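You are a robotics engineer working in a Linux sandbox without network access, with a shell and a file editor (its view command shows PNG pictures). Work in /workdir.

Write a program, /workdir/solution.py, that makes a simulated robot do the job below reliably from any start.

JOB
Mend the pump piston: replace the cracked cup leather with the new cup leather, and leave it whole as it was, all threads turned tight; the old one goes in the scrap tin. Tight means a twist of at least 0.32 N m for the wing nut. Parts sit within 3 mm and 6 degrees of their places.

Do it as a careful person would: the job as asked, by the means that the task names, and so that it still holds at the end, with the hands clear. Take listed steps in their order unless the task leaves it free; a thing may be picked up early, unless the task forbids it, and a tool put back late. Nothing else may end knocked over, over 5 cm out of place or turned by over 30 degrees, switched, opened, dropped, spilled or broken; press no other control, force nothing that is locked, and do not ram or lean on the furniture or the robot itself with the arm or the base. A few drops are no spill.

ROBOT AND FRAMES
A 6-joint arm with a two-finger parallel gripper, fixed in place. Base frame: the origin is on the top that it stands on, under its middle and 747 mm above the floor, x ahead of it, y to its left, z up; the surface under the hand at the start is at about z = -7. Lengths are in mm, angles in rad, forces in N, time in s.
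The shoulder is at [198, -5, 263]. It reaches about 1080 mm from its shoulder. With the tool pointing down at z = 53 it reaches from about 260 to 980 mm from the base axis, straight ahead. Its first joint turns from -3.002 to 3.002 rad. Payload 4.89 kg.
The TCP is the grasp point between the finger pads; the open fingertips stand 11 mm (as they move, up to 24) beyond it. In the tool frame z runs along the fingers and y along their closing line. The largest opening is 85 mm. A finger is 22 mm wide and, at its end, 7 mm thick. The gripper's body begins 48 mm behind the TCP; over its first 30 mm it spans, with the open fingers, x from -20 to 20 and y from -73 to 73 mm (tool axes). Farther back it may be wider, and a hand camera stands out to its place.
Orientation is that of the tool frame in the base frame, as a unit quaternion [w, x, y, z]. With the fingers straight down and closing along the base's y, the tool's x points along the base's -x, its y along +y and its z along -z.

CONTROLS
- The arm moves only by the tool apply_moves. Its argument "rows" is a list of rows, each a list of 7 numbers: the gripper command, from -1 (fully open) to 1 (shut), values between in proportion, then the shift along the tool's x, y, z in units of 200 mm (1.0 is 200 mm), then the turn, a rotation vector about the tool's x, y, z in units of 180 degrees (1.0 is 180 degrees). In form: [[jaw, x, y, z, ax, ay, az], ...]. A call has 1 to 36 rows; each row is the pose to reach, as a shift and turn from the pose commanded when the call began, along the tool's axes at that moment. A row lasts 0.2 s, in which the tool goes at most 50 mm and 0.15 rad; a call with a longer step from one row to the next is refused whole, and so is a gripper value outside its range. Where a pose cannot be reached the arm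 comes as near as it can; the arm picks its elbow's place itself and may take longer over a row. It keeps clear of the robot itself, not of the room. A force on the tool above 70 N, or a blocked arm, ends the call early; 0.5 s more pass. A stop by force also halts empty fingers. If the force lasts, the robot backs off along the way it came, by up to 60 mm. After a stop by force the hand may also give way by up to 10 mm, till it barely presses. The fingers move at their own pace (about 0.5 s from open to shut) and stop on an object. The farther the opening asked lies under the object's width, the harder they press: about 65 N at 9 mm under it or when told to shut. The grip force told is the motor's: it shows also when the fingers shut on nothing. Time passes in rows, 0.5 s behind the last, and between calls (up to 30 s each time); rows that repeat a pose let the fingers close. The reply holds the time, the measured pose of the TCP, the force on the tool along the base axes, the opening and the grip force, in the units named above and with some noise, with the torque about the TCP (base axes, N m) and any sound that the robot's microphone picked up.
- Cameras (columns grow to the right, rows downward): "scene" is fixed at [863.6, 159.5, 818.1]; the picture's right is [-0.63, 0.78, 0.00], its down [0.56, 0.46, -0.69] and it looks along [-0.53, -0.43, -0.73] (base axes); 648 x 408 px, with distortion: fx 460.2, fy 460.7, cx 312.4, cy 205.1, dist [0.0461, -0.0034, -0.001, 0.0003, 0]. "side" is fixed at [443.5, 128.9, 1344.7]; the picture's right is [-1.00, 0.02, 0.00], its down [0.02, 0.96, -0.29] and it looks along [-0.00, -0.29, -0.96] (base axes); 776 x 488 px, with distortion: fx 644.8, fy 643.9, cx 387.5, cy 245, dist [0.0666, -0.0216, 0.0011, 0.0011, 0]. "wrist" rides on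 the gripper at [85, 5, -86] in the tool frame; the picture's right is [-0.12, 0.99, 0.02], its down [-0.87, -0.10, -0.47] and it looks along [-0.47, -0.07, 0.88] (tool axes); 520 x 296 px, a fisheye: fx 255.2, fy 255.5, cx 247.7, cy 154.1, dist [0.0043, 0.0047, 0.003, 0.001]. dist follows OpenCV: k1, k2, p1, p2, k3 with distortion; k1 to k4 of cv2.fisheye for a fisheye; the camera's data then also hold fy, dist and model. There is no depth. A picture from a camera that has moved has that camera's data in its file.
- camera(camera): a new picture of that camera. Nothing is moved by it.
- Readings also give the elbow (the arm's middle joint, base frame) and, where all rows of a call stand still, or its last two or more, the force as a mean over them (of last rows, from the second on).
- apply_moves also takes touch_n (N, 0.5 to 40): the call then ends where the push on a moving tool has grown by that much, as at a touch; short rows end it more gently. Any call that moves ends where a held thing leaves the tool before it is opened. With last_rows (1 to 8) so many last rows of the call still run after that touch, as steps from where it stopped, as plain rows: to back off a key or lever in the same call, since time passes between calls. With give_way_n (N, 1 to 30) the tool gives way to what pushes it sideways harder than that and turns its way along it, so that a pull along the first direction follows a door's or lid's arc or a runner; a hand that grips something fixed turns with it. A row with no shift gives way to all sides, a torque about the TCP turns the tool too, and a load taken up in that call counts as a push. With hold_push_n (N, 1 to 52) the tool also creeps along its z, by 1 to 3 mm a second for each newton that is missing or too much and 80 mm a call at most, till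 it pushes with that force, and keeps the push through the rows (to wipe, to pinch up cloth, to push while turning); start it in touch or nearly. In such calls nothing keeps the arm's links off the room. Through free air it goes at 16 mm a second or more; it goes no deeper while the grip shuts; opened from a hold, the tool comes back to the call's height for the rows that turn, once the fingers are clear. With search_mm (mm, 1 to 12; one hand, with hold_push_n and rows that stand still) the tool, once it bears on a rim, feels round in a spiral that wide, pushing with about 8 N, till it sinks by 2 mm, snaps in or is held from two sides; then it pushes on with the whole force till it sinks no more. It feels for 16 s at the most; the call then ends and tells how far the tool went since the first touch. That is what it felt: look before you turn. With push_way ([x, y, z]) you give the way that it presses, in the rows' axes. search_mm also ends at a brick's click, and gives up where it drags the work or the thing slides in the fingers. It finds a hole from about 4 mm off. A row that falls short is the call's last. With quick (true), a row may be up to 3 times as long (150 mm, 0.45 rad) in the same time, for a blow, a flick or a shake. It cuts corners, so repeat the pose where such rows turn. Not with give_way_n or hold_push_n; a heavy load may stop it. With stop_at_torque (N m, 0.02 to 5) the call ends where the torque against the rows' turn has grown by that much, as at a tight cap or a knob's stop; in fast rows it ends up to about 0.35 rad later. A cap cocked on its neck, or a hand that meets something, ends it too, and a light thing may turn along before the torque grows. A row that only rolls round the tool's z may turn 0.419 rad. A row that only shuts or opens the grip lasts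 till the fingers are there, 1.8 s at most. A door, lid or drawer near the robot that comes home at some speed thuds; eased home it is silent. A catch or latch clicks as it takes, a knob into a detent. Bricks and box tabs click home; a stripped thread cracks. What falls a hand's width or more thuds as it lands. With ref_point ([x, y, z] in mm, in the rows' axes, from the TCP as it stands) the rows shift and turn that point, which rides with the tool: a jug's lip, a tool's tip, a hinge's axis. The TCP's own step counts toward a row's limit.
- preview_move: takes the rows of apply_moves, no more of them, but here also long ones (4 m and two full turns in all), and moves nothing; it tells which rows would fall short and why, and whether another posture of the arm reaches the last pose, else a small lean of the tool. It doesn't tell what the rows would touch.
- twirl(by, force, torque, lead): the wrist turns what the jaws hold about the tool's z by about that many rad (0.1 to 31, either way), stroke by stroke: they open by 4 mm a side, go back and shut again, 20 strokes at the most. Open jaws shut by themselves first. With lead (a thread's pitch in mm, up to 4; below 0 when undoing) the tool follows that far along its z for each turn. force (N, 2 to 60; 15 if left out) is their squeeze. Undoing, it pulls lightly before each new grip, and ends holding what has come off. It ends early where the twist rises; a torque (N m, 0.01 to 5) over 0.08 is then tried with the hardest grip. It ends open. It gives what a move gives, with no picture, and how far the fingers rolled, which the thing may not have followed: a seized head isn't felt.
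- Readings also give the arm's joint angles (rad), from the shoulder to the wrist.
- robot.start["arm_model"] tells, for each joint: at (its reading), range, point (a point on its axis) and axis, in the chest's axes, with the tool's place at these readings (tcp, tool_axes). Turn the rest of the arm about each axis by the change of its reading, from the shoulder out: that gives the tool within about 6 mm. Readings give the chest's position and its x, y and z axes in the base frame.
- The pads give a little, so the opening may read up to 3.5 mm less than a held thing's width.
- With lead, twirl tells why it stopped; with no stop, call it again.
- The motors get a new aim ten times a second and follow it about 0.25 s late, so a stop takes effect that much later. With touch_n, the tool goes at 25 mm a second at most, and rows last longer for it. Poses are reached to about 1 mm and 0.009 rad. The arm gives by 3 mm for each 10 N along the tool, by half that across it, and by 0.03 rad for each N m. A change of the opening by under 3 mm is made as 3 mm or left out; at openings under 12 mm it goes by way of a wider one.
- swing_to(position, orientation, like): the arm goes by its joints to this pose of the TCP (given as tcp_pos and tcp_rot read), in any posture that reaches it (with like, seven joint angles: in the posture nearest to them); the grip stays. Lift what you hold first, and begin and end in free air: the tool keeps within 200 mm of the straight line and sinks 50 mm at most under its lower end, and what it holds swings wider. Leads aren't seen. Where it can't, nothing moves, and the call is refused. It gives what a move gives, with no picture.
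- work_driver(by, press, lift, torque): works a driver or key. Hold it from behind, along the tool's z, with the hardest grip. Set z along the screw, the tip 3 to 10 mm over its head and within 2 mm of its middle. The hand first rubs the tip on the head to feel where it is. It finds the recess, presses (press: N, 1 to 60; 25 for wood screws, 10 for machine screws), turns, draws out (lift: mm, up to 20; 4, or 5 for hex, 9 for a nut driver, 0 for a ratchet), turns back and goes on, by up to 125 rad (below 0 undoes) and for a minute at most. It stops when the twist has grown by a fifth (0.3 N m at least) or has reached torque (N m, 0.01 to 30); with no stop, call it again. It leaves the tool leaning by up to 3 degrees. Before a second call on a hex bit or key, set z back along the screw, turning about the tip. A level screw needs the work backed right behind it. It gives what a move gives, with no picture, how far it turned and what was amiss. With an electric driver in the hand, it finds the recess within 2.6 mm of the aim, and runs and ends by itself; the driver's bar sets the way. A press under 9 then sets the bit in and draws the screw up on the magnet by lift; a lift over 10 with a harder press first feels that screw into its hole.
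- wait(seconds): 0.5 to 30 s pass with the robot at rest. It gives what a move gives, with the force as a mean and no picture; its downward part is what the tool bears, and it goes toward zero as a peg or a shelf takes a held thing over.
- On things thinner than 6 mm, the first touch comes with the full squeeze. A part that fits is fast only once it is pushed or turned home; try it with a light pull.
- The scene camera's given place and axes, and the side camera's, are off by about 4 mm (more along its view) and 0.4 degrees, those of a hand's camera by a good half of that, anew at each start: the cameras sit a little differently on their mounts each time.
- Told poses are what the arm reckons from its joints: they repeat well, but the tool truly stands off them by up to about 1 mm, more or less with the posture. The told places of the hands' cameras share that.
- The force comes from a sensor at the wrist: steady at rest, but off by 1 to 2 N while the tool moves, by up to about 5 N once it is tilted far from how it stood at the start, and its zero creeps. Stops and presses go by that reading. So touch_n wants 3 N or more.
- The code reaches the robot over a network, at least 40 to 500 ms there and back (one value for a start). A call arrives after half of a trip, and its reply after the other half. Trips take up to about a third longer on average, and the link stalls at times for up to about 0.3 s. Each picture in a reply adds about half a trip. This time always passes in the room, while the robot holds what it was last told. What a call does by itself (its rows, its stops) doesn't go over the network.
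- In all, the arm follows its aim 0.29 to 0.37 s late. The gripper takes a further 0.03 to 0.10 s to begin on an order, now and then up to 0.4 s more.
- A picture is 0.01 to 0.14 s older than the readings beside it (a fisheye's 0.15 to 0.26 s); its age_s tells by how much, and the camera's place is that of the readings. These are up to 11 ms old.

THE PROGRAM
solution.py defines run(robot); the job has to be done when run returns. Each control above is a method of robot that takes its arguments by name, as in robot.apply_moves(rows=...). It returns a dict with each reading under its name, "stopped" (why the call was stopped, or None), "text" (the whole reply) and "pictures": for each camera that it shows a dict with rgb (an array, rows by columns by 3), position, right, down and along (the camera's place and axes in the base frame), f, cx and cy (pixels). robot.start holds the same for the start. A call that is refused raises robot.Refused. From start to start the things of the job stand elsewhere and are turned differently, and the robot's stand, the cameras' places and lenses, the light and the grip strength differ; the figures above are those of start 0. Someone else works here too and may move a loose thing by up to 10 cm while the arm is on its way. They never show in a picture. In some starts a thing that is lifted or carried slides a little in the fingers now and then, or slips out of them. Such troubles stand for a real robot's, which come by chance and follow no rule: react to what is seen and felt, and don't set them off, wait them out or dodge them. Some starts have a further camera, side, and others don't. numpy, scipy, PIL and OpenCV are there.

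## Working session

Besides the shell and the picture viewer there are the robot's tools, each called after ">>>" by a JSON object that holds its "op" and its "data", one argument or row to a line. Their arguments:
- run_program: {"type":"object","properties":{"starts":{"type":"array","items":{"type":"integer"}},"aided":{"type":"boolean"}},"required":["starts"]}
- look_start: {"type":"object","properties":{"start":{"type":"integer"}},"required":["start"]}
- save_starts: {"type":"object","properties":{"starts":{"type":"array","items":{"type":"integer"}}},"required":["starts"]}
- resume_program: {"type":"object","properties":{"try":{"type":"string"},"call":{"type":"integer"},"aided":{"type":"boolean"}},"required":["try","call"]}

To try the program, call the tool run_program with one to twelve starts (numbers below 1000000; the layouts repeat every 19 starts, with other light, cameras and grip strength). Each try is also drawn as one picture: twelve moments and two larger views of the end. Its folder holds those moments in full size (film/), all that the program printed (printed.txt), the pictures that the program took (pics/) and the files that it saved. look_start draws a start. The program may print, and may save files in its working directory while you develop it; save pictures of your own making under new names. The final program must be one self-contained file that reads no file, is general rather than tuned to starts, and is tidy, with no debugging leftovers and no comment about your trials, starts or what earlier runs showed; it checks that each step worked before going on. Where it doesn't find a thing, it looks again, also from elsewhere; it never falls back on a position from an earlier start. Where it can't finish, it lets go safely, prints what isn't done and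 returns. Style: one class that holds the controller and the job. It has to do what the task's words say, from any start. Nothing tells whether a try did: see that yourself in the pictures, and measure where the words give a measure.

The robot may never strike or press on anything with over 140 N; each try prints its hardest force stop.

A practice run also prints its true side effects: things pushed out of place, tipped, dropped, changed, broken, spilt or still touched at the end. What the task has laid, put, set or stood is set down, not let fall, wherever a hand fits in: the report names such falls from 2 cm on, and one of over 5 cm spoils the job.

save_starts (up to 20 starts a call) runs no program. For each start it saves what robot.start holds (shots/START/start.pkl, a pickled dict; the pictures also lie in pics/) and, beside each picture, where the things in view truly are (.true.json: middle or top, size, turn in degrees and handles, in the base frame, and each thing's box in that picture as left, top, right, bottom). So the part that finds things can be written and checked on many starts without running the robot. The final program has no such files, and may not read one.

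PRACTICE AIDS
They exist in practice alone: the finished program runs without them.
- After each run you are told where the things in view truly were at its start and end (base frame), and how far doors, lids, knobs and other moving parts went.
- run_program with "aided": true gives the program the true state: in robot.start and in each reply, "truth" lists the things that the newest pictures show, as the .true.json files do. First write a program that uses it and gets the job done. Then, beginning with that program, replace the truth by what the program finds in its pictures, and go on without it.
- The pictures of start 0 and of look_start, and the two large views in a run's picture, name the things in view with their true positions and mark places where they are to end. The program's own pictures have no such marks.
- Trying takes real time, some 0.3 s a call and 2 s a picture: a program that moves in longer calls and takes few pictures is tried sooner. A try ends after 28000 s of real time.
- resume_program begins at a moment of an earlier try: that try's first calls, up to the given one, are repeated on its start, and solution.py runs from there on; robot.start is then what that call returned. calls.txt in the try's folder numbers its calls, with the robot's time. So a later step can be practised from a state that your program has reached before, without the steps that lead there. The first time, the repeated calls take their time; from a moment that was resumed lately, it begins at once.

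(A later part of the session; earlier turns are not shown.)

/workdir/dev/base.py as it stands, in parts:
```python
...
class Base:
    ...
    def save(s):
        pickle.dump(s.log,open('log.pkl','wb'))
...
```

View /workdir/runs/096_start1090/film.png

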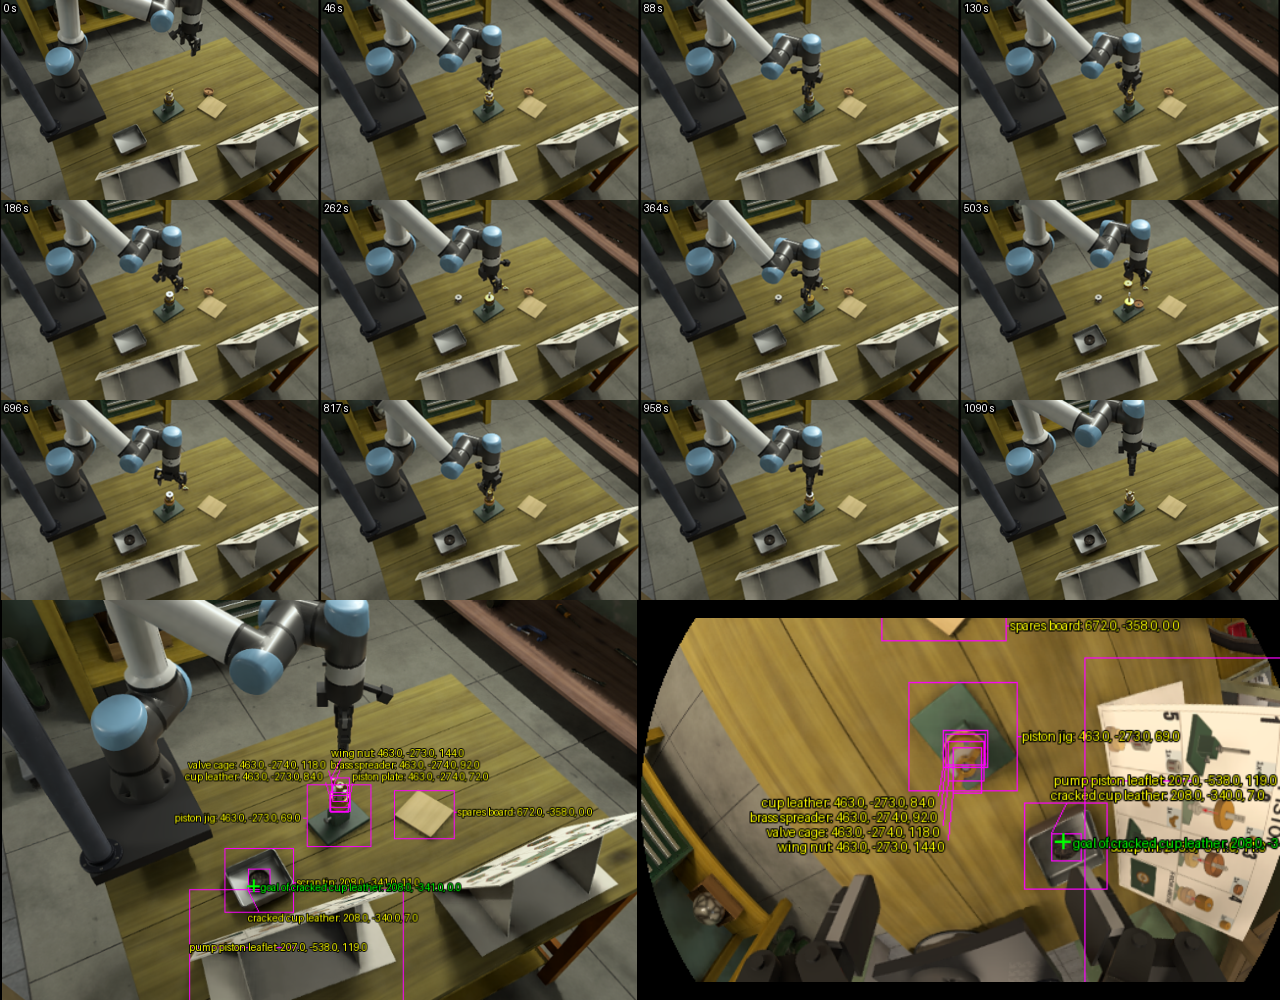

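```bash
cd /workdir && sed -n '205,256p' runs/096_start1090/calls.txt | cut -c1-200; echo; sed -n '108,146p' runs/096_start1087/calls.txt | cut -c1-200; echo; sed -n '178,220p' runs/096_start1094/calls.txt | cut -c1-200; ls runs/096_start1094/pics | head -80
```

```text
205 471.1 s camera
206 477.5 s apply_moves
207 477.7 s camera
208 480.3 s apply_moves
209 480.5 s camera
210 484.0 s apply_moves
211 487.4 s apply_moves
212 490.3 s apply_moves
213 491.9 s apply_moves
214 497.9 s apply_moves
215 499.1 s apply_moves
216 500.6 s apply_moves
217 501.8 s apply_moves
218 503.3 s apply_moves
219 505.7 s apply_moves
220 505.9 s camera
221 508.9 s apply_moves
222 509.1 s camera
223 512.1 s apply_moves
224 512.3 s camera
225 514.9 s apply_moves
226 515.0 s camera
227 522.7 s apply_moves
228 522.9 s camera
229 525.4 s apply_moves
230 525.6 s camera
231 533.7 s apply_moves
232 538.4 s apply_moves
233 541.3 s apply_moves
234 542.9 s apply_moves
235 551.0 s apply_moves
236 552.5 s apply_moves
237 552.7 s camera
238 554.2 s apply_moves
239 558.5 s apply_moves
240 559.9 s apply_moves
241 562.1 s apply_moves
242 564.2 s apply_moves
243 564.4 s camera
244 566.9 s apply_moves
245 567.1 s camera
246 572.1 s apply_moves
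247 575.5 s apply_moves
248 578.5 s apply_moves
249 580.1 s apply_moves
250 585.6 s apply_moves
251 585.8 s camera
252 587.1 s apply_moves
253 588.8 s apply_moves
254 591.5 s apply_moves
255 593.8 s apply_moves
256 593.9 s camera

108 240.3 s camera
109 243.1 s apply_moves
110 244.3 s apply_moves
111 246.6 s apply_moves
112 248.9 s apply_moves
113 251.1 s apply_moves
114 253.8 s apply_moves
115 254.0 s camera
116 255.3 s apply_moves
117 263.2 s apply_moves
118 267.6 s apply_moves
119 268.9 s apply_moves
120 270.6 s apply_moves
121 273.2 s apply_moves
122 274.9 s apply_moves
123 282.3 s apply_moves
124 283.4 s apply_moves
125 284.5 s apply_moves
126 286.3 s apply_moves
127 289.6 s apply_moves
128 291.0 s apply_moves
129 291.1 s camera
130 293.9 s apply_moves
131 294.0 s camera
132 297.4 s apply_moves
133 297.5 s camera
134 300.4 s apply_moves
135 300.5 s camera
136 304.1 s apply_moves
137 305.3 s apply_moves
138 307.6 s apply_moves
139 309.9 s apply_moves
140 312.1 s apply_moves
141 314.8 s apply_moves
142 315.0 s camera
143 317.0 s apply_moves
144 322.4 s apply_moves
145 322.5 s camera
146 323.9 s apply_moves

178 392.7 s apply_moves
179 392.8 s camera
180 397.9 s apply_moves
181 398.0 s camera
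182 400.4 s apply_moves
183 400.5 s camera
184 406.4 s apply_moves
185 408.8 s apply_moves
186 408.9 s camera
187 411.5 s apply_moves
188 411.6 s camera
189 414.2 s apply_moves
190 414.3 s camera
191 416.9 s apply_moves
192 417.0 s camera
193 425.1 s apply_moves
194 429.2 s apply_moves
195 429.3 s camera
196 431.8 s apply_moves
197 431.9 s camera
198 436.2 s apply_moves
199 440.8 s apply_moves
200 443.1 s apply_moves
201 444.7 s apply_moves
202 451.9 s apply_moves
203 452.0 s camera
204 453.4 s apply_moves
205 457.6 s apply_moves
206 459.0 s apply_moves
207 460.8 s apply_moves
208 462.7 s apply_moves
209 462.8 s camera
210 465.2 s apply_moves
211 465.3 s camera
212 468.9 s apply_moves
213 473.1 s apply_moves
214 475.3 s apply_moves
215 476.8 s apply_moves
216 476.9 s camera
217 477.2 s camera
218 482.6 s apply_moves
219 482.7 s camera
220 484.0 s apply_moves
000_scene.json
000_scene.png
000_side.json
000_side.png
000_wrist.json
000_wrist.png
005_wrist.json
005_wrist.png
007_wrist.json
007_wrist.png
010_wrist.json
010_wrist.png
012_wrist.json
012_wrist.png
015_wrist.json
015_wrist.png
017_wrist.json
017_wrist.png
019_wrist.json
019_wrist.png
022_wrist.json
022_wrist.png
025_wrist.json
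025_wrist.png
027_wrist.json
027_wrist.png
046_wrist.json
046_wrist.png
048_wrist.json
048_wrist.png
105_wrist.json
105_wrist.png
113_wrist.json
113_wrist.png
115_wrist.json
115_wrist.png
125_wrist.json
125_wrist.png
132_wrist.json
132_wrist.png
134_wrist.json
134_wrist.png
142_wrist.json
142_wrist.png
145_wrist.json
145_wrist.png
152_wrist.json
152_wrist.png
154_wrist.json
154_wrist.png
162_wrist.json
162_wrist.png
166_wrist.json
166_wrist.png
168_wrist.json
168_wrist.png
175_wrist.json
175_wrist.png
177_wrist.json
177_wrist.png
179_wrist.json
179_wrist.png
186_wrist.json
186_wrist.png
194_wrist.json
194_wrist.png
196_wrist.json
196_wrist.png
198_wrist.json
198_wrist.png
200_wrist.json
200_wrist.png
207_wrist.json
207_wrist.png
215_wrist.json
215_wrist.png
217_wrist.json
217_wrist.png
219_wrist.json
219_wrist.png
```

```bash
cd /workdir && sed -n '560,1480p' solution.py
```

```text
        self.jig = self.tin = self.held = self.room = self.colours = None
        self.fixed = [make_view(picture) for name, picture in robot.start['pictures'].items() if name != 'wrist']
        self.survey = []  # pictures of the whole bench, from over the jig
        self.stack = ['old leather', 'spreader', 'valve cage', NUT]  # what is on the rod, from the plate up
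        self.lying = {}  # where the loose parts were last seen
        self.fallen = set()  # the parts that may lie on another face
        self.blocked = []  # places of the bench that proved unfit to put a part on
        self.shunned = []  # stops at which a step went wrong

    # ------------------------------------------------------------ moving

    def tool(self):
        w, x, y, z = self.reading['tcp_rot']
        return pose(self.reading['tcp_pos'], Rotation.from_quat([x, y, z, w]).as_matrix())

    def push(self):
        """The upward force on the tool."""
        return self.reading.get('mean force', self.reading['force'])[2]

    def twist(self):
        return self.reading['wrist_torque'][2]

    def go(self, *stops, width=None, rest=0, pace=BRISK, **limits):
        """Moves through the stops, or sets the opening where one is a plain number.  Tells whether a limit ended it."""
        self.width = self.width if width is None else width
        here, path = self.aim, []
        for stop in stops:
            if np.isscalar(stop):
                self.width = stop
                path.append((here, stop))
                continue
            stop = within_reach(stop)
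            shift, turn = np.linalg.norm((stop - here)[:3]), np.linalg.norm((stop - here)[3:])
            rolls = shift < .4 * turn and not np.any([stop[4:], here[4:]])
            count = max(1, int(np.ceil(max(shift / pace, turn / (.395 if rolls else .135)))))
            first = 0 if rolls and not path else 1
            path += [(row, self.width) for row in np.linspace(here, stop, count + 1)[first:]]
            here = stop
        path += [(here, self.width)] * rest
        while path:
            count = next((i for i, (row, _) in enumerate(path[:36]) if abs(row[3] - self.aim[3]) > np.pi + 1e-6), 36)
            if self.send(path[:count], limits):
                return True
            path = path[count:]
        return False

    def send(self, path, limits):
        """Runs a path in one call and keeps track of where it ended; an arm that falls short goes back as it came."""
        rows = []
        for stop, width in path:
            step = relative(self.told, tool_pose(stop))
            turn = Rotation.from_matrix(step.R).as_rotvec()
            if np.linalg.norm(turn) > 3 and turn[2] * (stop[3] - self.aim[3]) > 0:
                turn = -turn
            rows.append([float(v) for v in (np.clip(1 - width / 42.5, -1, 1), *step.p / 200, *turn / np.pi)])
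        self.reading = self.robot.apply_moves(rows=rows, **limits)
        why, tool = self.reading['stopped'], self.tool()
        short = not why and np.linalg.norm(tool.p - path[-1][0][:3]) > 6 + GIVE * np.linalg.norm(self.reading['force'])
        if not why and not short:
            self.aim = path[-1][0]
            self.told = tool_pose(self.aim)
            return False
        ends = [self.aim] + [stop for stop, _ in path]
        line = np.vstack([np.linspace(a, b, 200) for a, b in zip(ends, ends[1:])])
        turned = (line[:, 3] + np.pi / 2 - heading(tool.R[:, 1]) + np.pi) % (2 * np.pi) - np.pi
        nearest = np.argmin(np.linalg.norm(line[:, :3] - tool.p, axis=1) + 50 * abs(turned))
        self.aim, self.told = line[nearest], tool_pose(line[nearest])
        if "row's line" not in (why or ''):
            self.aim[:3], self.told = tool.p, tool
        if short or 'asked' not in why:
            self.aim[3] -= turned[nearest]
            self.aim[4:] = np.round([20 * np.arctan2(tool.R[2, 0], -tool.R[2, 2]), -20 * tool.R[2, 1]]) / 20
            if short:
                self.go(*ends[nearest // 200::-1], width=path[nearest // 200][1])
            raise RuntimeError(why or 'the arm fell short')
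        return True

    def feel_down(self, goal, over, under, force):
        """Comes down, at a creep from so far over a stop to so far under it; tells whether it touched something."""
        return self.go(*[moved(goal, up) for up in np.r_[over:-under:-CREEP, -under]], touch_n=force)

    def wrist_zero(self, point):
        """The hand's yaw over a point at which the wrist's last joint is in the middle of its range."""
        turned = (bearing(point) - bearing(self.aim) + np.pi) % (2 * np.pi) - np.pi
        return self.aim[3] + self.reading['joint angles'][-1] + turned

    def clearance(self, points):
        """How far points lie before the leaflets, the robot's stand and the bench's edge; beyond them it is below 0."""
        cells = (points[..., :2] - self.room.cells[0, 0, :2]) / self.room.step
        cells = np.clip(cells.round().astype(int), 0, len(self.room.cells) - 1)
        return self.room.clearance[cells[..., 1], cells[..., 0]]

    def crowding(self, stop):
        """Grows as the hand and wrist at a stop come near other things or the ends of the arm's reach."""
        hand = place(tool_pose(stop), HAND)
        points = np.vstack([hand, wrist_underside(stop)])
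        heights, gaps = points[:, 2] - self.jig.p[2], self.clearance(points)
        gaps = np.where(heights < 300, np.minimum(gaps, 2 * gaps) + LEAFLET_SLOPE * heights, np.inf)
        things = [(self.jig, 35, ROD_TOP + 10), (self.tin, 75, 10)] + [(at, 15, 15) for at in self.lying.values()]
        for thing, radius, height in things:
            if np.linalg.norm(stop[:2] - thing.p[:2]) > 30:
                apart = np.linalg.norm((points - thing.p)[:, :2], axis=1)
                gaps = np.minimum(gaps, 1.5 * np.maximum(apart - radius, heights - height))
        gaps = np.r_[gaps, 2 * (np.linalg.norm(hand[:, :2], axis=1) - 215)]
        wrist = np.linalg.norm(place(tool_pose(stop), -330 * UP)[:2])
        beyond = max(wrist - 890, 20 * np.linalg.norm(within_reach(stop) - stop))
        return (np.clip(45 - gaps, 0, 90) ** 2).sum() + 3 * beyond ** 2

    def yaws(self, point, base, every, limit=ROLL_LIMIT):
        """The yaws that lie whole steps from a base and within the wrist's range over a point."""
        zero = self.wrist_zero(point)
        yaws = base + every * (np.arange(-12, 13) + round((zero - base) / every))
        return yaws[abs(yaws - zero) <= limit]

    def awkwardness(self, stop):
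        """Grows with a stop's crowding, its likeness to one where a step went wrong, and the turn that it takes."""
        gaps = [relative(tool_pose(moved(stop, other[2] - stop[2])), tool_pose(other)) for other in self.shunned]
        likeness = sum(np.exp(-(gap.p @ gap.p) / 900 - 12 * (2 - abs(gap.R[1, 1]) - gap.R[2, 2])) for gap in gaps)
        return (self.crowding(stop) + 1500 * likeness
                + 10 * abs(stop[3] - self.aim[3]) + 5 * (stop[3] - self.wrist_zero(stop)) ** 2)

    def best_stop(self, point, base=None, every=np.pi / 6, lean=0.):
        """The stop just over a point of the bench whose yaw keeps the hand and its camera clearest."""
        yaws = self.yaws(point, self.aim[3] if base is None else base, every, ROLL_LIMIT if lean < .6 else 1.6)
        return min((stop_at(*point[:2], self.jig.p[2] + 30, yaw, lean) for yaw in yaws), key=self.awkwardness)

    def best_yaw(self, point, *steps, lean=0.):
        return self.best_stop(point, *steps, lean=lean)[3]

    def travel(self, goal, width=None):
        """Goes up, across and down to a stop, just over whatever stands near the way; a part is carried slowly."""
        length = np.linalg.norm((goal - self.aim)[:2])
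        way = np.linspace(self.aim, goal, 2 + int(length / 28))
        if length > 25 or np.linalg.norm((goal - self.aim)[3:]) > .4:
            way = np.array([within_reach(upright(stop)) for stop in way])
            from_rod, room = np.linalg.norm(way[:, :2] - self.jig.p[:2], axis=1), self.clearance(way)
            lower = np.clip(1.25 * np.minimum(from_rod - 75, room), 0, 125)
            z = np.maximum(way[:, 2], np.where(room > 0, self.level(ROD_TOP) + 55 - lower, 330.))
            way[:, 2] = np.minimum(np.maximum.accumulate(z), np.maximum.accumulate(z[::-1])[::-1])
        else:
            way[:, 2] = way[:, 2].max()
        first, last = moved(self.aim, way[0, 2] - self.aim[2]), moved(goal, way[-1, 2] - goal[2])
        self.go(first, *way, last, goal, width=width, rest=1, pace=GENTLE if self.held else BRISK)

    def rise(self, height):
        """Goes straight up to a height, if it is lower, and sets the hand upright."""
        lifted = moved(self.aim, max(0., height - self.aim[2]))
        self.go(lifted, upright(lifted), rest=1)

    def level(self, height):
        """The z of a height of the jig's model."""
        return self.jig.p[2] + self.jig.s * height

    def over_rod(self, z, yaw=None):
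        return stop_at(*self.jig.p[:2], z, self.aim[3] if yaw is None else yaw)

    # ------------------------------------------------------------ looking

    def look(self):
        picture = self.robot.camera(camera='wrist')['pictures']['wrist']
        view = hand_view(picture, self.tool(), self.reading['gripper_width'], self.mount)
        view.stop = self.aim
        return view

    def look_round(self, count, step):
        """Pictures from where the hand is, with a roll of the wrist between them."""
        zero, span = self.wrist_zero(self.aim), step * (count - 1)
        way = 1 if self.aim[3] < zero else -1
        first = zero + way * np.clip(way * (self.aim[3] - zero), -ROLL_LIMIT, ROLL_LIMIT - span)
        views = []
        for yaw in first + way * step * np.arange(count):
            if abs(yaw - self.aim[3]) > .01:
                self.go(moved(self.aim, turn=yaw - self.aim[3]), rest=1)
            views.append(self.see_held() if self.held else self.look())
        return views

    def look_down_on(self, point, z):
        self.travel(stop_at(*point[:2], z, self.best_yaw(point)), width=None if self.held else 85.)
        return self.look_round(4, np.pi / 2)

    def jig_in(self, views, guess, radius):
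        """The whole piston on its jig, fitted to pictures from on high."""
        shape = jig_shape(self.stack)
        poses = [pose([*guess.p[:2], -5.], rot(turn * UP) @ guess.R, .97) for turn in (-.16, -.08, 0, .08, .16)]
        start = scan(views, shape, poses, radius, 3., 1)[0]
        return fit(views, shape, start, [3, 3, 6, 0, 0, .1, .03], mount_slack=[2, 2, 0, .005, .005, 0])

    def find_jig(self):
        """Goes over the likeliest places in the fixed cameras' pictures, then along the bench, till the jig shows."""
        groups = [[make_view(picture)] for picture in self.robot.start['pictures'].values()]
        places = [guess.p for guess in green_plates(groups, 6 * UP, 900, 6., 2)]
        places += [rot((heading(places[0]) + a) * UP) @ [520., 0, 0] for a in (0, -.6, .6, -1.2, 1.2)]
        self.rise(400.)
        for spot in places:
            for _ in range(2):
                arc = np.linspace([np.hypot(*self.aim[:2]), heading(self.aim), self.aim[3]],
                                  [np.hypot(*spot[:2]), heading(spot), self.wrist_zero(spot) - 2.7], 5)[1:]
                self.go(*[stop_at(r * np.cos(a), r * np.sin(a), 400., yaw) for r, a, yaw in arc], rest=1)
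                self.survey = self.look_round(4, np.pi / 2)
                guess = green_plates([self.survey], np.array([*spot[:2], 6.]), 350, 4., 1)[0]
                jig = self.jig_in(self.survey, guess, 18)
                if jig.score < .35:
                    break
                if np.linalg.norm((jig.p - spot)[:2]) < 60:
                    self.jig = jig
                    return
                spot = jig.p
        raise RuntimeError('the jig was not found')

    def measure_jig(self):
        """Finds the rod from close by and, as it is seen from all sides, how the camera sits on the hand."""
        def refit(names, start, mount):
            views = [remount(view, mount) for view in self.survey + close]
            start = scan(views[-4:], jig_shape(names), [start], 6, 1., 1)[0]
            at = fit(views, jig_shape(names), start, [3, 3, 4, 0, 0, .1, .02], mount_slack=[3, 3, 0, .005, .005, 0],
                     reaches=(4, 3, 2, 2, 1.5, 1.5))
            at.mount += mount
            return at

        self.go(self.over_rod(400.), self.over_rod(self.level(ROD_TOP) + 55, self.aim[3] + .7), rest=1)
        close = self.look_round(4, np.pi / 2)
        jig = max((refit(self.stack[:-1], self.jig, np.r_[shift, 0, 0, 0]) for shift in grid(3.5, 3.5)),
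                  key=lambda at: at.score)
        nut = relative(jig, self.nut_in([remount(view, jig.mount) for view in close], jig))
        jig = refit(self.stack if abs(nut.R[0, 0]) > .995 else self.stack[:-1], jig, jig.mount)
        score = match([remount(view, jig.mount) for view in close], jig_shape(self.stack[:-1]), jig)[0]
        if score < .33:
            raise RuntimeError('the jig is not where it was seen')
        self.jig = jig
        self.shift_mount(jig.mount)

    def shift_mount(self, change):
        self.mount = self.mount + change
        self.survey = [remount(view, change) for view in self.survey]

    def nut_in(self, views, jig):
        """The wing nut's pose on the rod."""
        shape = part_shape(NUT)
        lifts = np.outer(np.arange(-2., 14), UP)
        poses = []
        for yaw in np.arange(0, np.pi, np.pi / 36):
            at = pose(place(jig, PARTS[NUT].seat * UP), rot(yaw * UP), jig.s)
            scores = match(views, shape, at, lifts, 1.)
            poses.append((scores.max(), pose(at.p + lifts[scores.argmax()], at.R, at.s)))
        start = max(poses, key=lambda item: item[0])[1]
        return fit(views, shape, start, [.5, .5, 1, 0, 0, .1, 0], reaches=(2, 1.5, 1.5))

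    def coolness(self, top):
        """0 where the top view has the bench's colour, 1 where it is grey."""
        return np.clip((self.colours.wood - top.warmth) / max(self.colours.wood - self.colours.grey, .15), 0, 1)

    def tin_in(self, views, centre, radius):
        top = top_view(views, np.array([*centre[:2], self.jig.p[2] + 22]), radius + 100, 4.)
        cool = self.coolness(top)
        allowed = (distance(top, self.jig.p) > 100) & (distance(top, centre) < radius)
        return best_patches(top, patch_scores(top, cool, 1 - cool, 143, 123) * allowed, 1)[0]

    def map_bench(self):
        """Takes the bench's colour, the tin's place and the clearance from tall things out of the survey."""
        top = top_view(self.survey, self.jig.p + 10 * UP, 520, 5.)
        around = top.seen & (abs(distance(top, self.jig.p) - 160) < 60)
        x, y, _ = np.moveaxis(abs((top.cells - self.jig.p) @ self.jig.R), -1, 0)
        wood, grey = np.median(top.warmth[around]), np.median(top.warmth[(abs(x - 58) < 8) & (y < 40)]) + .1
        self.colours = Bag(wood=wood, grey=grey, worn=wood - .14)
< truncated lines 265-595 >
    def clear_rod(self):
        """Draws the held part up off the rod."""
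        foot = compose(self.tool(), self.held.at).p[2]
        if self.go(moved(self.aim, max(0., self.level(ROD_TOP) + 14 - foot)), touch_n=11):
            raise RuntimeError(f'the {self.held.name} binds on the rod')
        self.check_grip()
        self.stack.remove(self.held.name)

    def lifts_alone(self):
        """Lifts the held spreader or leather most of the way, and looks whether the part under it has stayed."""
        self.go(moved(self.aim, 55 * self.jig.s), touch_n=11)
        views = [self.see_held()]
        bare, clad = (evidence(views, jig_shape(names)[2:], self.jig) for names in ([], ['old leather']))
        return clad > max(bare, 0.) if self.held.name == 'spreader' else bare > 10

    def shear(self, height):
        """Cants the hand and squeezes with one finger over a height of the stack and one under it, to part it there."""
        low = self.over_rod(self.level(height) + reach_of_tips(50.)) + stop_at(*4 * self.told.R[:, 1], cant=.2)
        high = self.over_rod(low[2] + 25)
        self.travel(high, width=74.)
        self.go(moved(low, 12), low, pace=8, rest=1)
        self.go(self.span('spreader') - 5, low, low, 74., high, pace=8)

    def over_rod_end(self, yaw):
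        """Brings the held part over the rod and looks at both; gives the stop that sets its foot on the rod's end."""
        for _ in range(3):
            self.travel(self.carrying(place(self.jig, ROD_TOP * UP) + 14 * UP, yaw))
            jig = self.track_jig([self.see_held()], self.stack)
            shift = np.linalg.norm(jig.p - self.jig.p)
            if jig.score < .3:
                break
            if shift < 1.5:
                return self.carrying(place(self.jig, ROD_TOP * UP), yaw)
            self.jig = jig
        raise RuntimeError('the jig is not where it was')

    def fitting_yaw(self):
        """The hand's yaw for putting the held part on the rod; it sets the cage's windows as they were."""
        if self.held.name != 'valve cage':
            return self.best_yaw(self.jig.p)
        self.see_held()
        turn = heading(self.jig.R[:, 0]) - cage_heading(self.look(), compose(self.tool(), self.held.at))
        return self.best_yaw(self.jig.p, self.aim[3] + turn, np.pi / 3)

    def put_on(self):
        """Feels the held part's hole on to the rod, slides it down to its seat and lets go."""
        name, yaw = self.held.name, self.fitting_yaw()
        for radius in (0., 0., .9, 1.8):
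            aimed = self.over_rod_end(yaw)
            self.go(moved(aimed, 12), pace=6)
            for angle in np.linspace(0, 2 * np.pi, 1 + int(6 * radius), endpoint=False):
                goal = aimed + radius * stop_at(np.cos(yaw + angle), np.sin(yaw + angle), 0)
                seat = moved(goal, self.level(PARTS[name].seat) - self.level(ROD_TOP))
                self.go(moved(self.aim, goal[2] + 4 - self.aim[2]), moved(goal, 4), pace=6, rest=1)
                self.feel_down(goal, 3, 8, 4)
                for force in (6, 9, 12):
                    if seat[2] + 4 < self.aim[2] < goal[2] - 3.5:
                        self.feel_down(seat, 4, 6, force)
                if self.aim[2] < seat[2] + 4:
                    self.release()
                    return
        raise RuntimeError(f'the {name} does not go on to the rod')

    # ------------------------------------------------------------ the wing nut

    def see_nut(self):
        nut = self.see_jig(NUT)
        if NUT not in self.stack:
            raise RuntimeError('the wing nut is not on the rod')
        return nut

    def nut_yaw(self, axis, highest):
        """The greatest yaw, up to so far from the middle of the wrist's range, that lays the tool's x along an axis."""
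        top = self.wrist_zero(self.jig.p) + highest
        return top - (top - heading(axis)) % np.pi

    def bear_on_nut(self, nut, highest):
        """Sets the fingertips on the nut's hub, shuts them on its wings and holds the jig down through them.

        Where the hub is felt also tells how high the camera sits on the hand.  Gives the twist read in free air and
        the push asked of the arm.
        """
        hub = nut.p[2] + HUB_TOP * self.jig.s
        goal = self.over_rod(hub + reach_of_tips(13.), self.nut_yaw(nut.R[:, 0], highest))
        self.travel(moved(goal, 25), width=13.)
        zero = self.twist()
        touched = self.feel_down(goal, 13, 14, 4)
        self.go(rest=2)
        error = self.tool().p[2] - goal[2]
        if not touched or abs(error) > 11:
            raise RuntimeError("the wing nut's hub was not felt where it was seen")
        self.jig.p[2] += error
        self.shift_mount(np.array([0, 0, -error, 0, 0, 0]))
        self.go(0., rest=2)
        if not 3.5 < self.reading['gripper_width'] < 9:
            raise RuntimeError('the wings are not between the fingers')
        self.go(pressed(self.aim, .75 * HOLD_DOWN), pace=4, rest=3)
        more = np.clip(HOLD_DOWN - self.push(), 0., .4 * HOLD_DOWN)
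        self.go(pressed(self.aim, more), pace=3, rest=2)
        return Bag(zero=zero, push=.75 * HOLD_DOWN + more)

    def turn_nut(self, hold, turn):
        """Turns the nut by a small step; gives the twist against it."""
        self.go(screwed(self.aim, turn / 2), screwed(self.aim, turn))
        return np.sign(turn) * (hold.zero - self.twist())

    def leave_nut(self, hold):
        eased = pressed(self.aim, -hold.push)
        self.go(eased, eased, eased, 14., pace=4)
        self.rise(self.level(ROD_TOP) + 55)

    def loosen(self, _):
        """Turns the nut back, with the jig held down, till it runs freely."""
        hold, twists = self.bear_on_nut(self.see_nut(), 1.), []
        while len(twists) < 3 or max(twists[-3:]) > .14 and len(twists) < 20 and not stalls(twists):
            twists.append(self.turn_nut(hold, .08))
        self.leave_nut(hold)
        if twists[-1] > .25:
            raise RuntimeError('the wing nut does not come loose')

    def regrip(self, stop, turn):
        """Lets go of the wings' ends at a stop and takes them again after a turn."""
        self.go(stop, self.span(NUT) + 12, moved(stop, turn=turn), moved(stop, turn=turn), self.width)
        self.check_grip()

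    def nut_holds(self):
        """Pulls lightly at the held nut, and tells whether its thread keeps it on the rod."""
        start = self.aim
        self.go(moved(start, 2.5), rest=3)
        pull = self.held.zero - self.push()
        if pull > 2.8:
            self.go(start)
        return pull > 2.8

    def unscrew(self, nut):
        """Turns the loose nut off by the ends of its wings."""
        self.grip_on_rod(NUT, nut, self.nut_yaw(nut.R[:, 1], .5))
        end = self.wrist_zero(self.jig.p) + ROLL_LIMIT - .1
        for _ in range(26):
            if self.go(screwed(self.aim, end - self.aim[3]), stop_at_torque=.3):
                raise RuntimeError('the wing nut binds')
            if compose(self.tool(), self.held.at).p[2] > self.level(ROD_TOP) - 5 and not self.nut_holds():
                self.clear_rod()
                return
            self.regrip(self.aim, -np.pi)
        raise RuntimeError('the wing nut does not come off')

    def start_nut(self):
        """Sets the held nut on the rod's end, turns it till its thread has taken and lets go."""
        first = self.wrist_zero(self.jig.p) + ROLL_LIMIT - .1
        for _ in range(5):
            goal = self.over_rod_end(first)
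            self.go(moved(goal, 12), moved(goal, 4), pace=6, rest=3)
            self.held.zero = self.push()
            self.feel_down(goal, 3, 8, 3)
            foot = place(self.jig, ROD_TOP * UP) + (self.aim[2] - goal[2] - 1.5) * UP
            turns = np.linspace(0, -2 * ROLL_LIMIT + .2, 42)
            if self.go(*[self.carrying(foot + a * PITCH / (2 * np.pi) * UP, first + a) for a in turns],
                       stop_at_torque=.25):
                self.go(*[self.carrying(foot, yaw) for yaw in np.linspace(self.aim[3], first, 42)])
                continue
            self.go(moved(self.aim, 1.5))
            if self.nut_holds():
                self.release()
                return
        raise RuntimeError("the wing nut's thread does not take")

    def run_down(self, nut, way):
        """Turns the nut this far down the rod under a light push; tells whether it ran freely."""
        self.grip_on_rod(NUT, nut, self.nut_yaw(nut.R[:, 1], ROLL_LIMIT))
        end, left = self.wrist_zero(self.jig.p) - .5, 2 * np.pi * way / PITCH
        while True:
            here, turn = self.aim, min(left, max(self.aim[3] - end, 0.))
            strokes = [screwed(pressed(here, 14), -a) for a in np.linspace(0, turn, 2 + int(turn / .2))]
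            bound = self.go(*strokes, stop_at_torque=.15)
            left -= turn
            if bound or left < .1:
                break
            self.regrip(screwed(here, -turn), np.pi)
        if not bound:
            self.go(screwed(here, -turn))
        self.release()
        return not bound

    def wrench(self, nut):
        """Turns the nut on with the jig held down; tells whether it went from running lightly to tight in this grip.

        A seated nut can stick when it is taken anew, and then feels tighter than it is.  So the grip is changed only
        while the nut runs freely, and one that resists from the first is backed off.
        """
        hold, twists = self.bear_on_nut(nut, ROLL_LIMIT), [0.]
        end = self.wrist_zero(self.jig.p) - ROLL_LIMIT
        while min(twists[-2:]) < TWIST and not stalls(twists):
            free = max(twists[-2:]) < .11
            if self.aim[3] < end + 1.5 * free:
                break
            twists.append(self.turn_nut(hold, -.14 if free and len(twists) > 3 else -.06))
        self.leave_nut(hold)
        tight = min(twists[-2:]) >= TIGHT
        if tight and sum(twist < TIGHT for twist in twists[1:]) < 4:
            self.loosen(NUT)
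            return False
        if stalls(twists) and not tight:
            raise RuntimeError('the jig turns with the wing nut')
        return tight

    def tighten(self, _):
        """Runs the nut down on to the cage and turns it tight; one that binds high up is started afresh."""
        free, tight = True, False
        for _ in range(12):
            nut = self.see_nut()
            gap = nut.p[2] - self.level(PARTS[NUT].seat)
            if gap < 2.5 and tight:
                return
            if gap < 2.5:
                tight = self.wrench(nut)
            elif free:
                free = self.run_down(nut, gap - 1.)
            else:
                self.unscrew(nut)
                self.start_nut()
                free = True
        raise RuntimeError('the wing nut does not come tight')

    # ------------------------------------------------------------ the job

    def take_off(self, name):
        """Takes the top part off the rod, or up from where it fell, and puts it aside or in the tin."""
        seen = self.see_jig(name)
        if name not in self.stack:
            self.pick_up(name)
        elif name == NUT:
            self.unscrew(seen)
        else:
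            seat = pose(place(self.jig, PARTS[name].seat * UP), self.jig.R, self.jig.s)
            self.grip_on_rod(name, seat, self.best_yaw(self.jig.p))
            if name in JOINTS and not self.lifts_alone():
                self.let_go()
                self.shear(JOINTS[name])
                raise RuntimeError(f'the {name} clings to the part under it')
            self.clear_rod()
        if name == 'old leather':
            self.scrap()
        else:
            self.park()

    def scrap(self):
        """Sets the held leather down in the middle of the tin, and checks that the tin is round it."""
        name = self.held.name
        self.see_tin()
        if not self.set_down(np.array([*self.tin.p[:2], self.jig.p[2] + 6]), self.tin_yaw(), extra=8.):
            raise RuntimeError('the leather met something over the tin')
        self.see_tin()
        if np.linalg.norm((self.tin.p - self.lying[name].p)[:2]) > 40:
            raise RuntimeError('the leather is not in the tin')

    def refit(self, name):
        """Fetches a part and puts it on the rod, unless it is there."""
        if name not in self.stack:
            self.pick_up(name)
            if name == NUT:
                self.start_nut()
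            else:
                self.put_on()
            self.see_jig(name)
        if name not in self.stack:
            raise RuntimeError(f'the {name} is not on the rod')

    def let_go(self):
        """Empties the hand safely, lifts it clear and makes sure of where the arm aims."""
        self.go(rest=2)
        if self.held and self.gripping():
            foot = compose(self.tool(), self.held.at).p
            if np.linalg.norm((foot - self.jig.p)[:2]) < 5 and foot[2] < self.level(ROD_TOP) - 2:
                self.go(moved(self.aim, -80), pace=CREEP, touch_n=5)
                self.release()
            else:
                self.park()
        else:
            if self.held:
                self.fallen.add(self.held.name)
                self.lying[self.held.name] = pose([*self.aim[:2], self.jig.p[2]])
            self.held = None
            self.go(min(85., max(self.width, self.reading['gripper_width'] + 8)))
        self.rise(ROD_TOP + 55)
        if np.linalg.norm(self.tool().p - self.told.p) > 2:
            self.told = self.tool()

    def attempt(self, step, name):
        """Does a step, afresh after each trouble; gives the last trouble, or None once the step has worked."""
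        trouble = None
        for _ in range(8):
            try:
                if trouble:
                    self.let_go()
                    if name:
                        self.see_jig(name)
                step(name)
                return None
            except (RuntimeError, self.robot.Refused) as error:
                trouble = str(error) or 'a call was refused'
                self.shunned.append(self.aim)
        return trouble

    def run(self):
        steps = [('find the things', self.take_stock, None), ('loosen the wing nut', self.loosen, NUT)]
        steps += [(f'take the {name} off', self.take_off, name) for name in (NUT, 'valve cage', 'spreader')]
        steps += [('put the old leather in the scrap tin', self.take_off, 'old leather')]
        steps += [(f'put the {name} on', self.refit, name) for name in ('new leather', 'spreader', 'valve cage', NUT)]
        steps += [('tighten the wing nut', self.tighten, NUT)]
        while steps:
            trouble = self.attempt(*steps[0][1:])
            if trouble:
                print(f'Stopped: {trouble}. Not done: ' + '; '.join(step[0] for step in steps) + '.')
                break
            steps.pop(0)
        self.attempt(self.stand_clear, None)

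    def stand_clear(self, _):
        self.let_go()
        self.rise(320.)


def run(robot):
    PistonJob(robot).run()
```

```bash
cd /workdir && python3 - <<'E'
from PIL import Image
fs=['096_start1090/pics/250','096_start1090/pics/266','096_start1090/pics/280','096_start1094/pics/125','096_start1094/pics/219','096_start1094/pics/235','096_start1094/pics/244','096_start1087/pics/145','096_start1090/pics/153']
W=Image.new('RGB',(520*3,296*3))
for i,f in enumerate(fs):
    im=Image.open('runs/'+f+'_wrist.png').convert('RGB').resize((520,296))
    W.paste(im,(520*(i%3),296*(i//3)))
W.save('/tmp/m96.png')
E
```

```text
(no output)
```

View /tmp/m96.png

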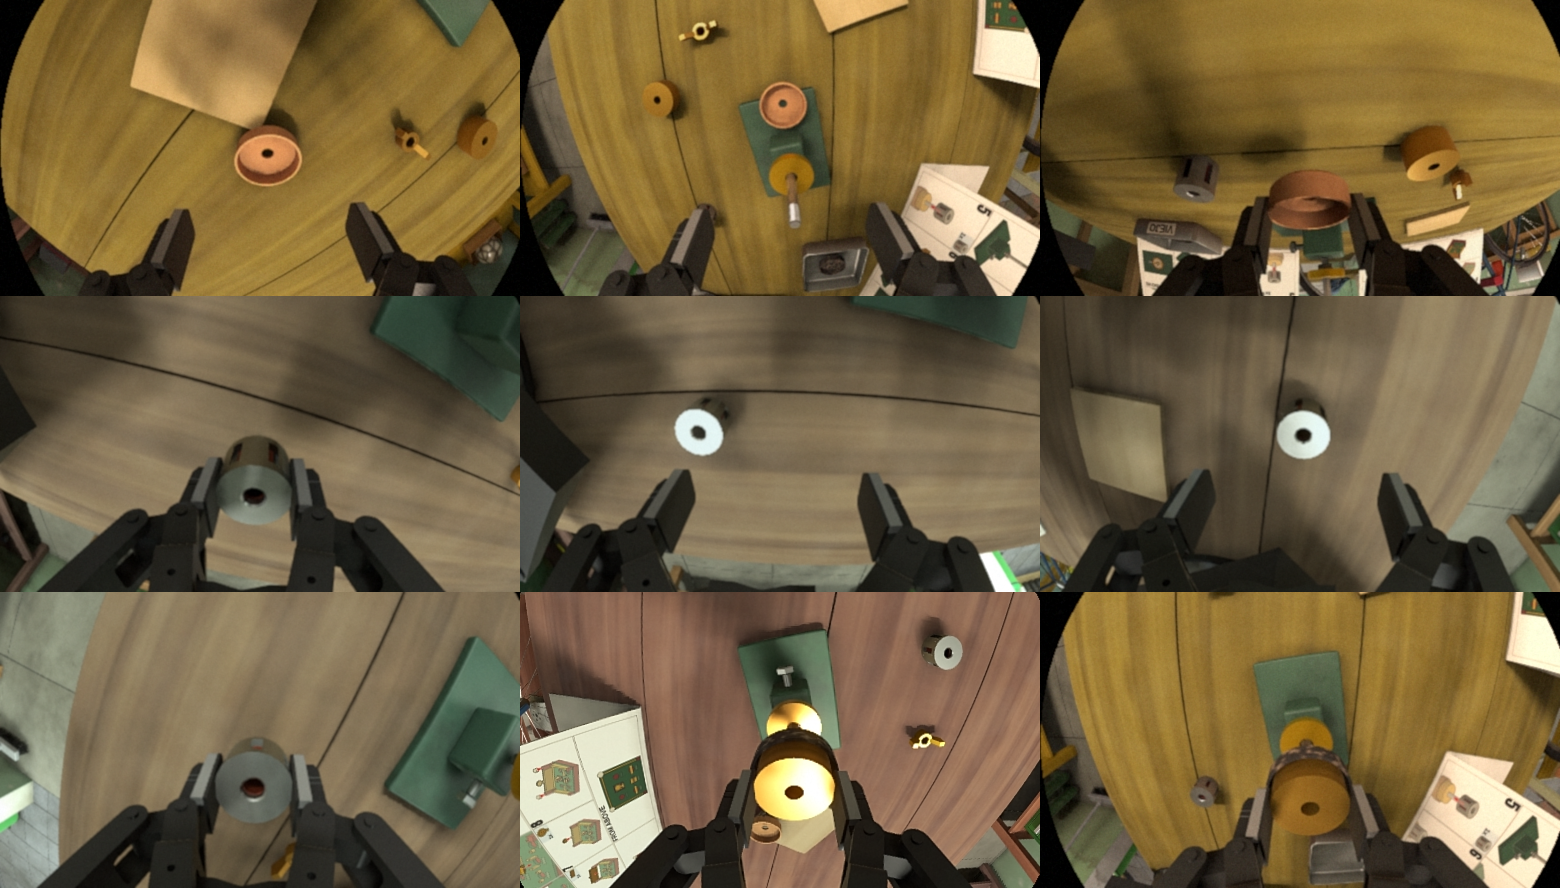

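```bash
cd /workdir && cmp solution.py dev/final_v7.py && echo same; ls runs | tail -3
```

```text
same
096_start1094
096_start1095
096_start1096
```

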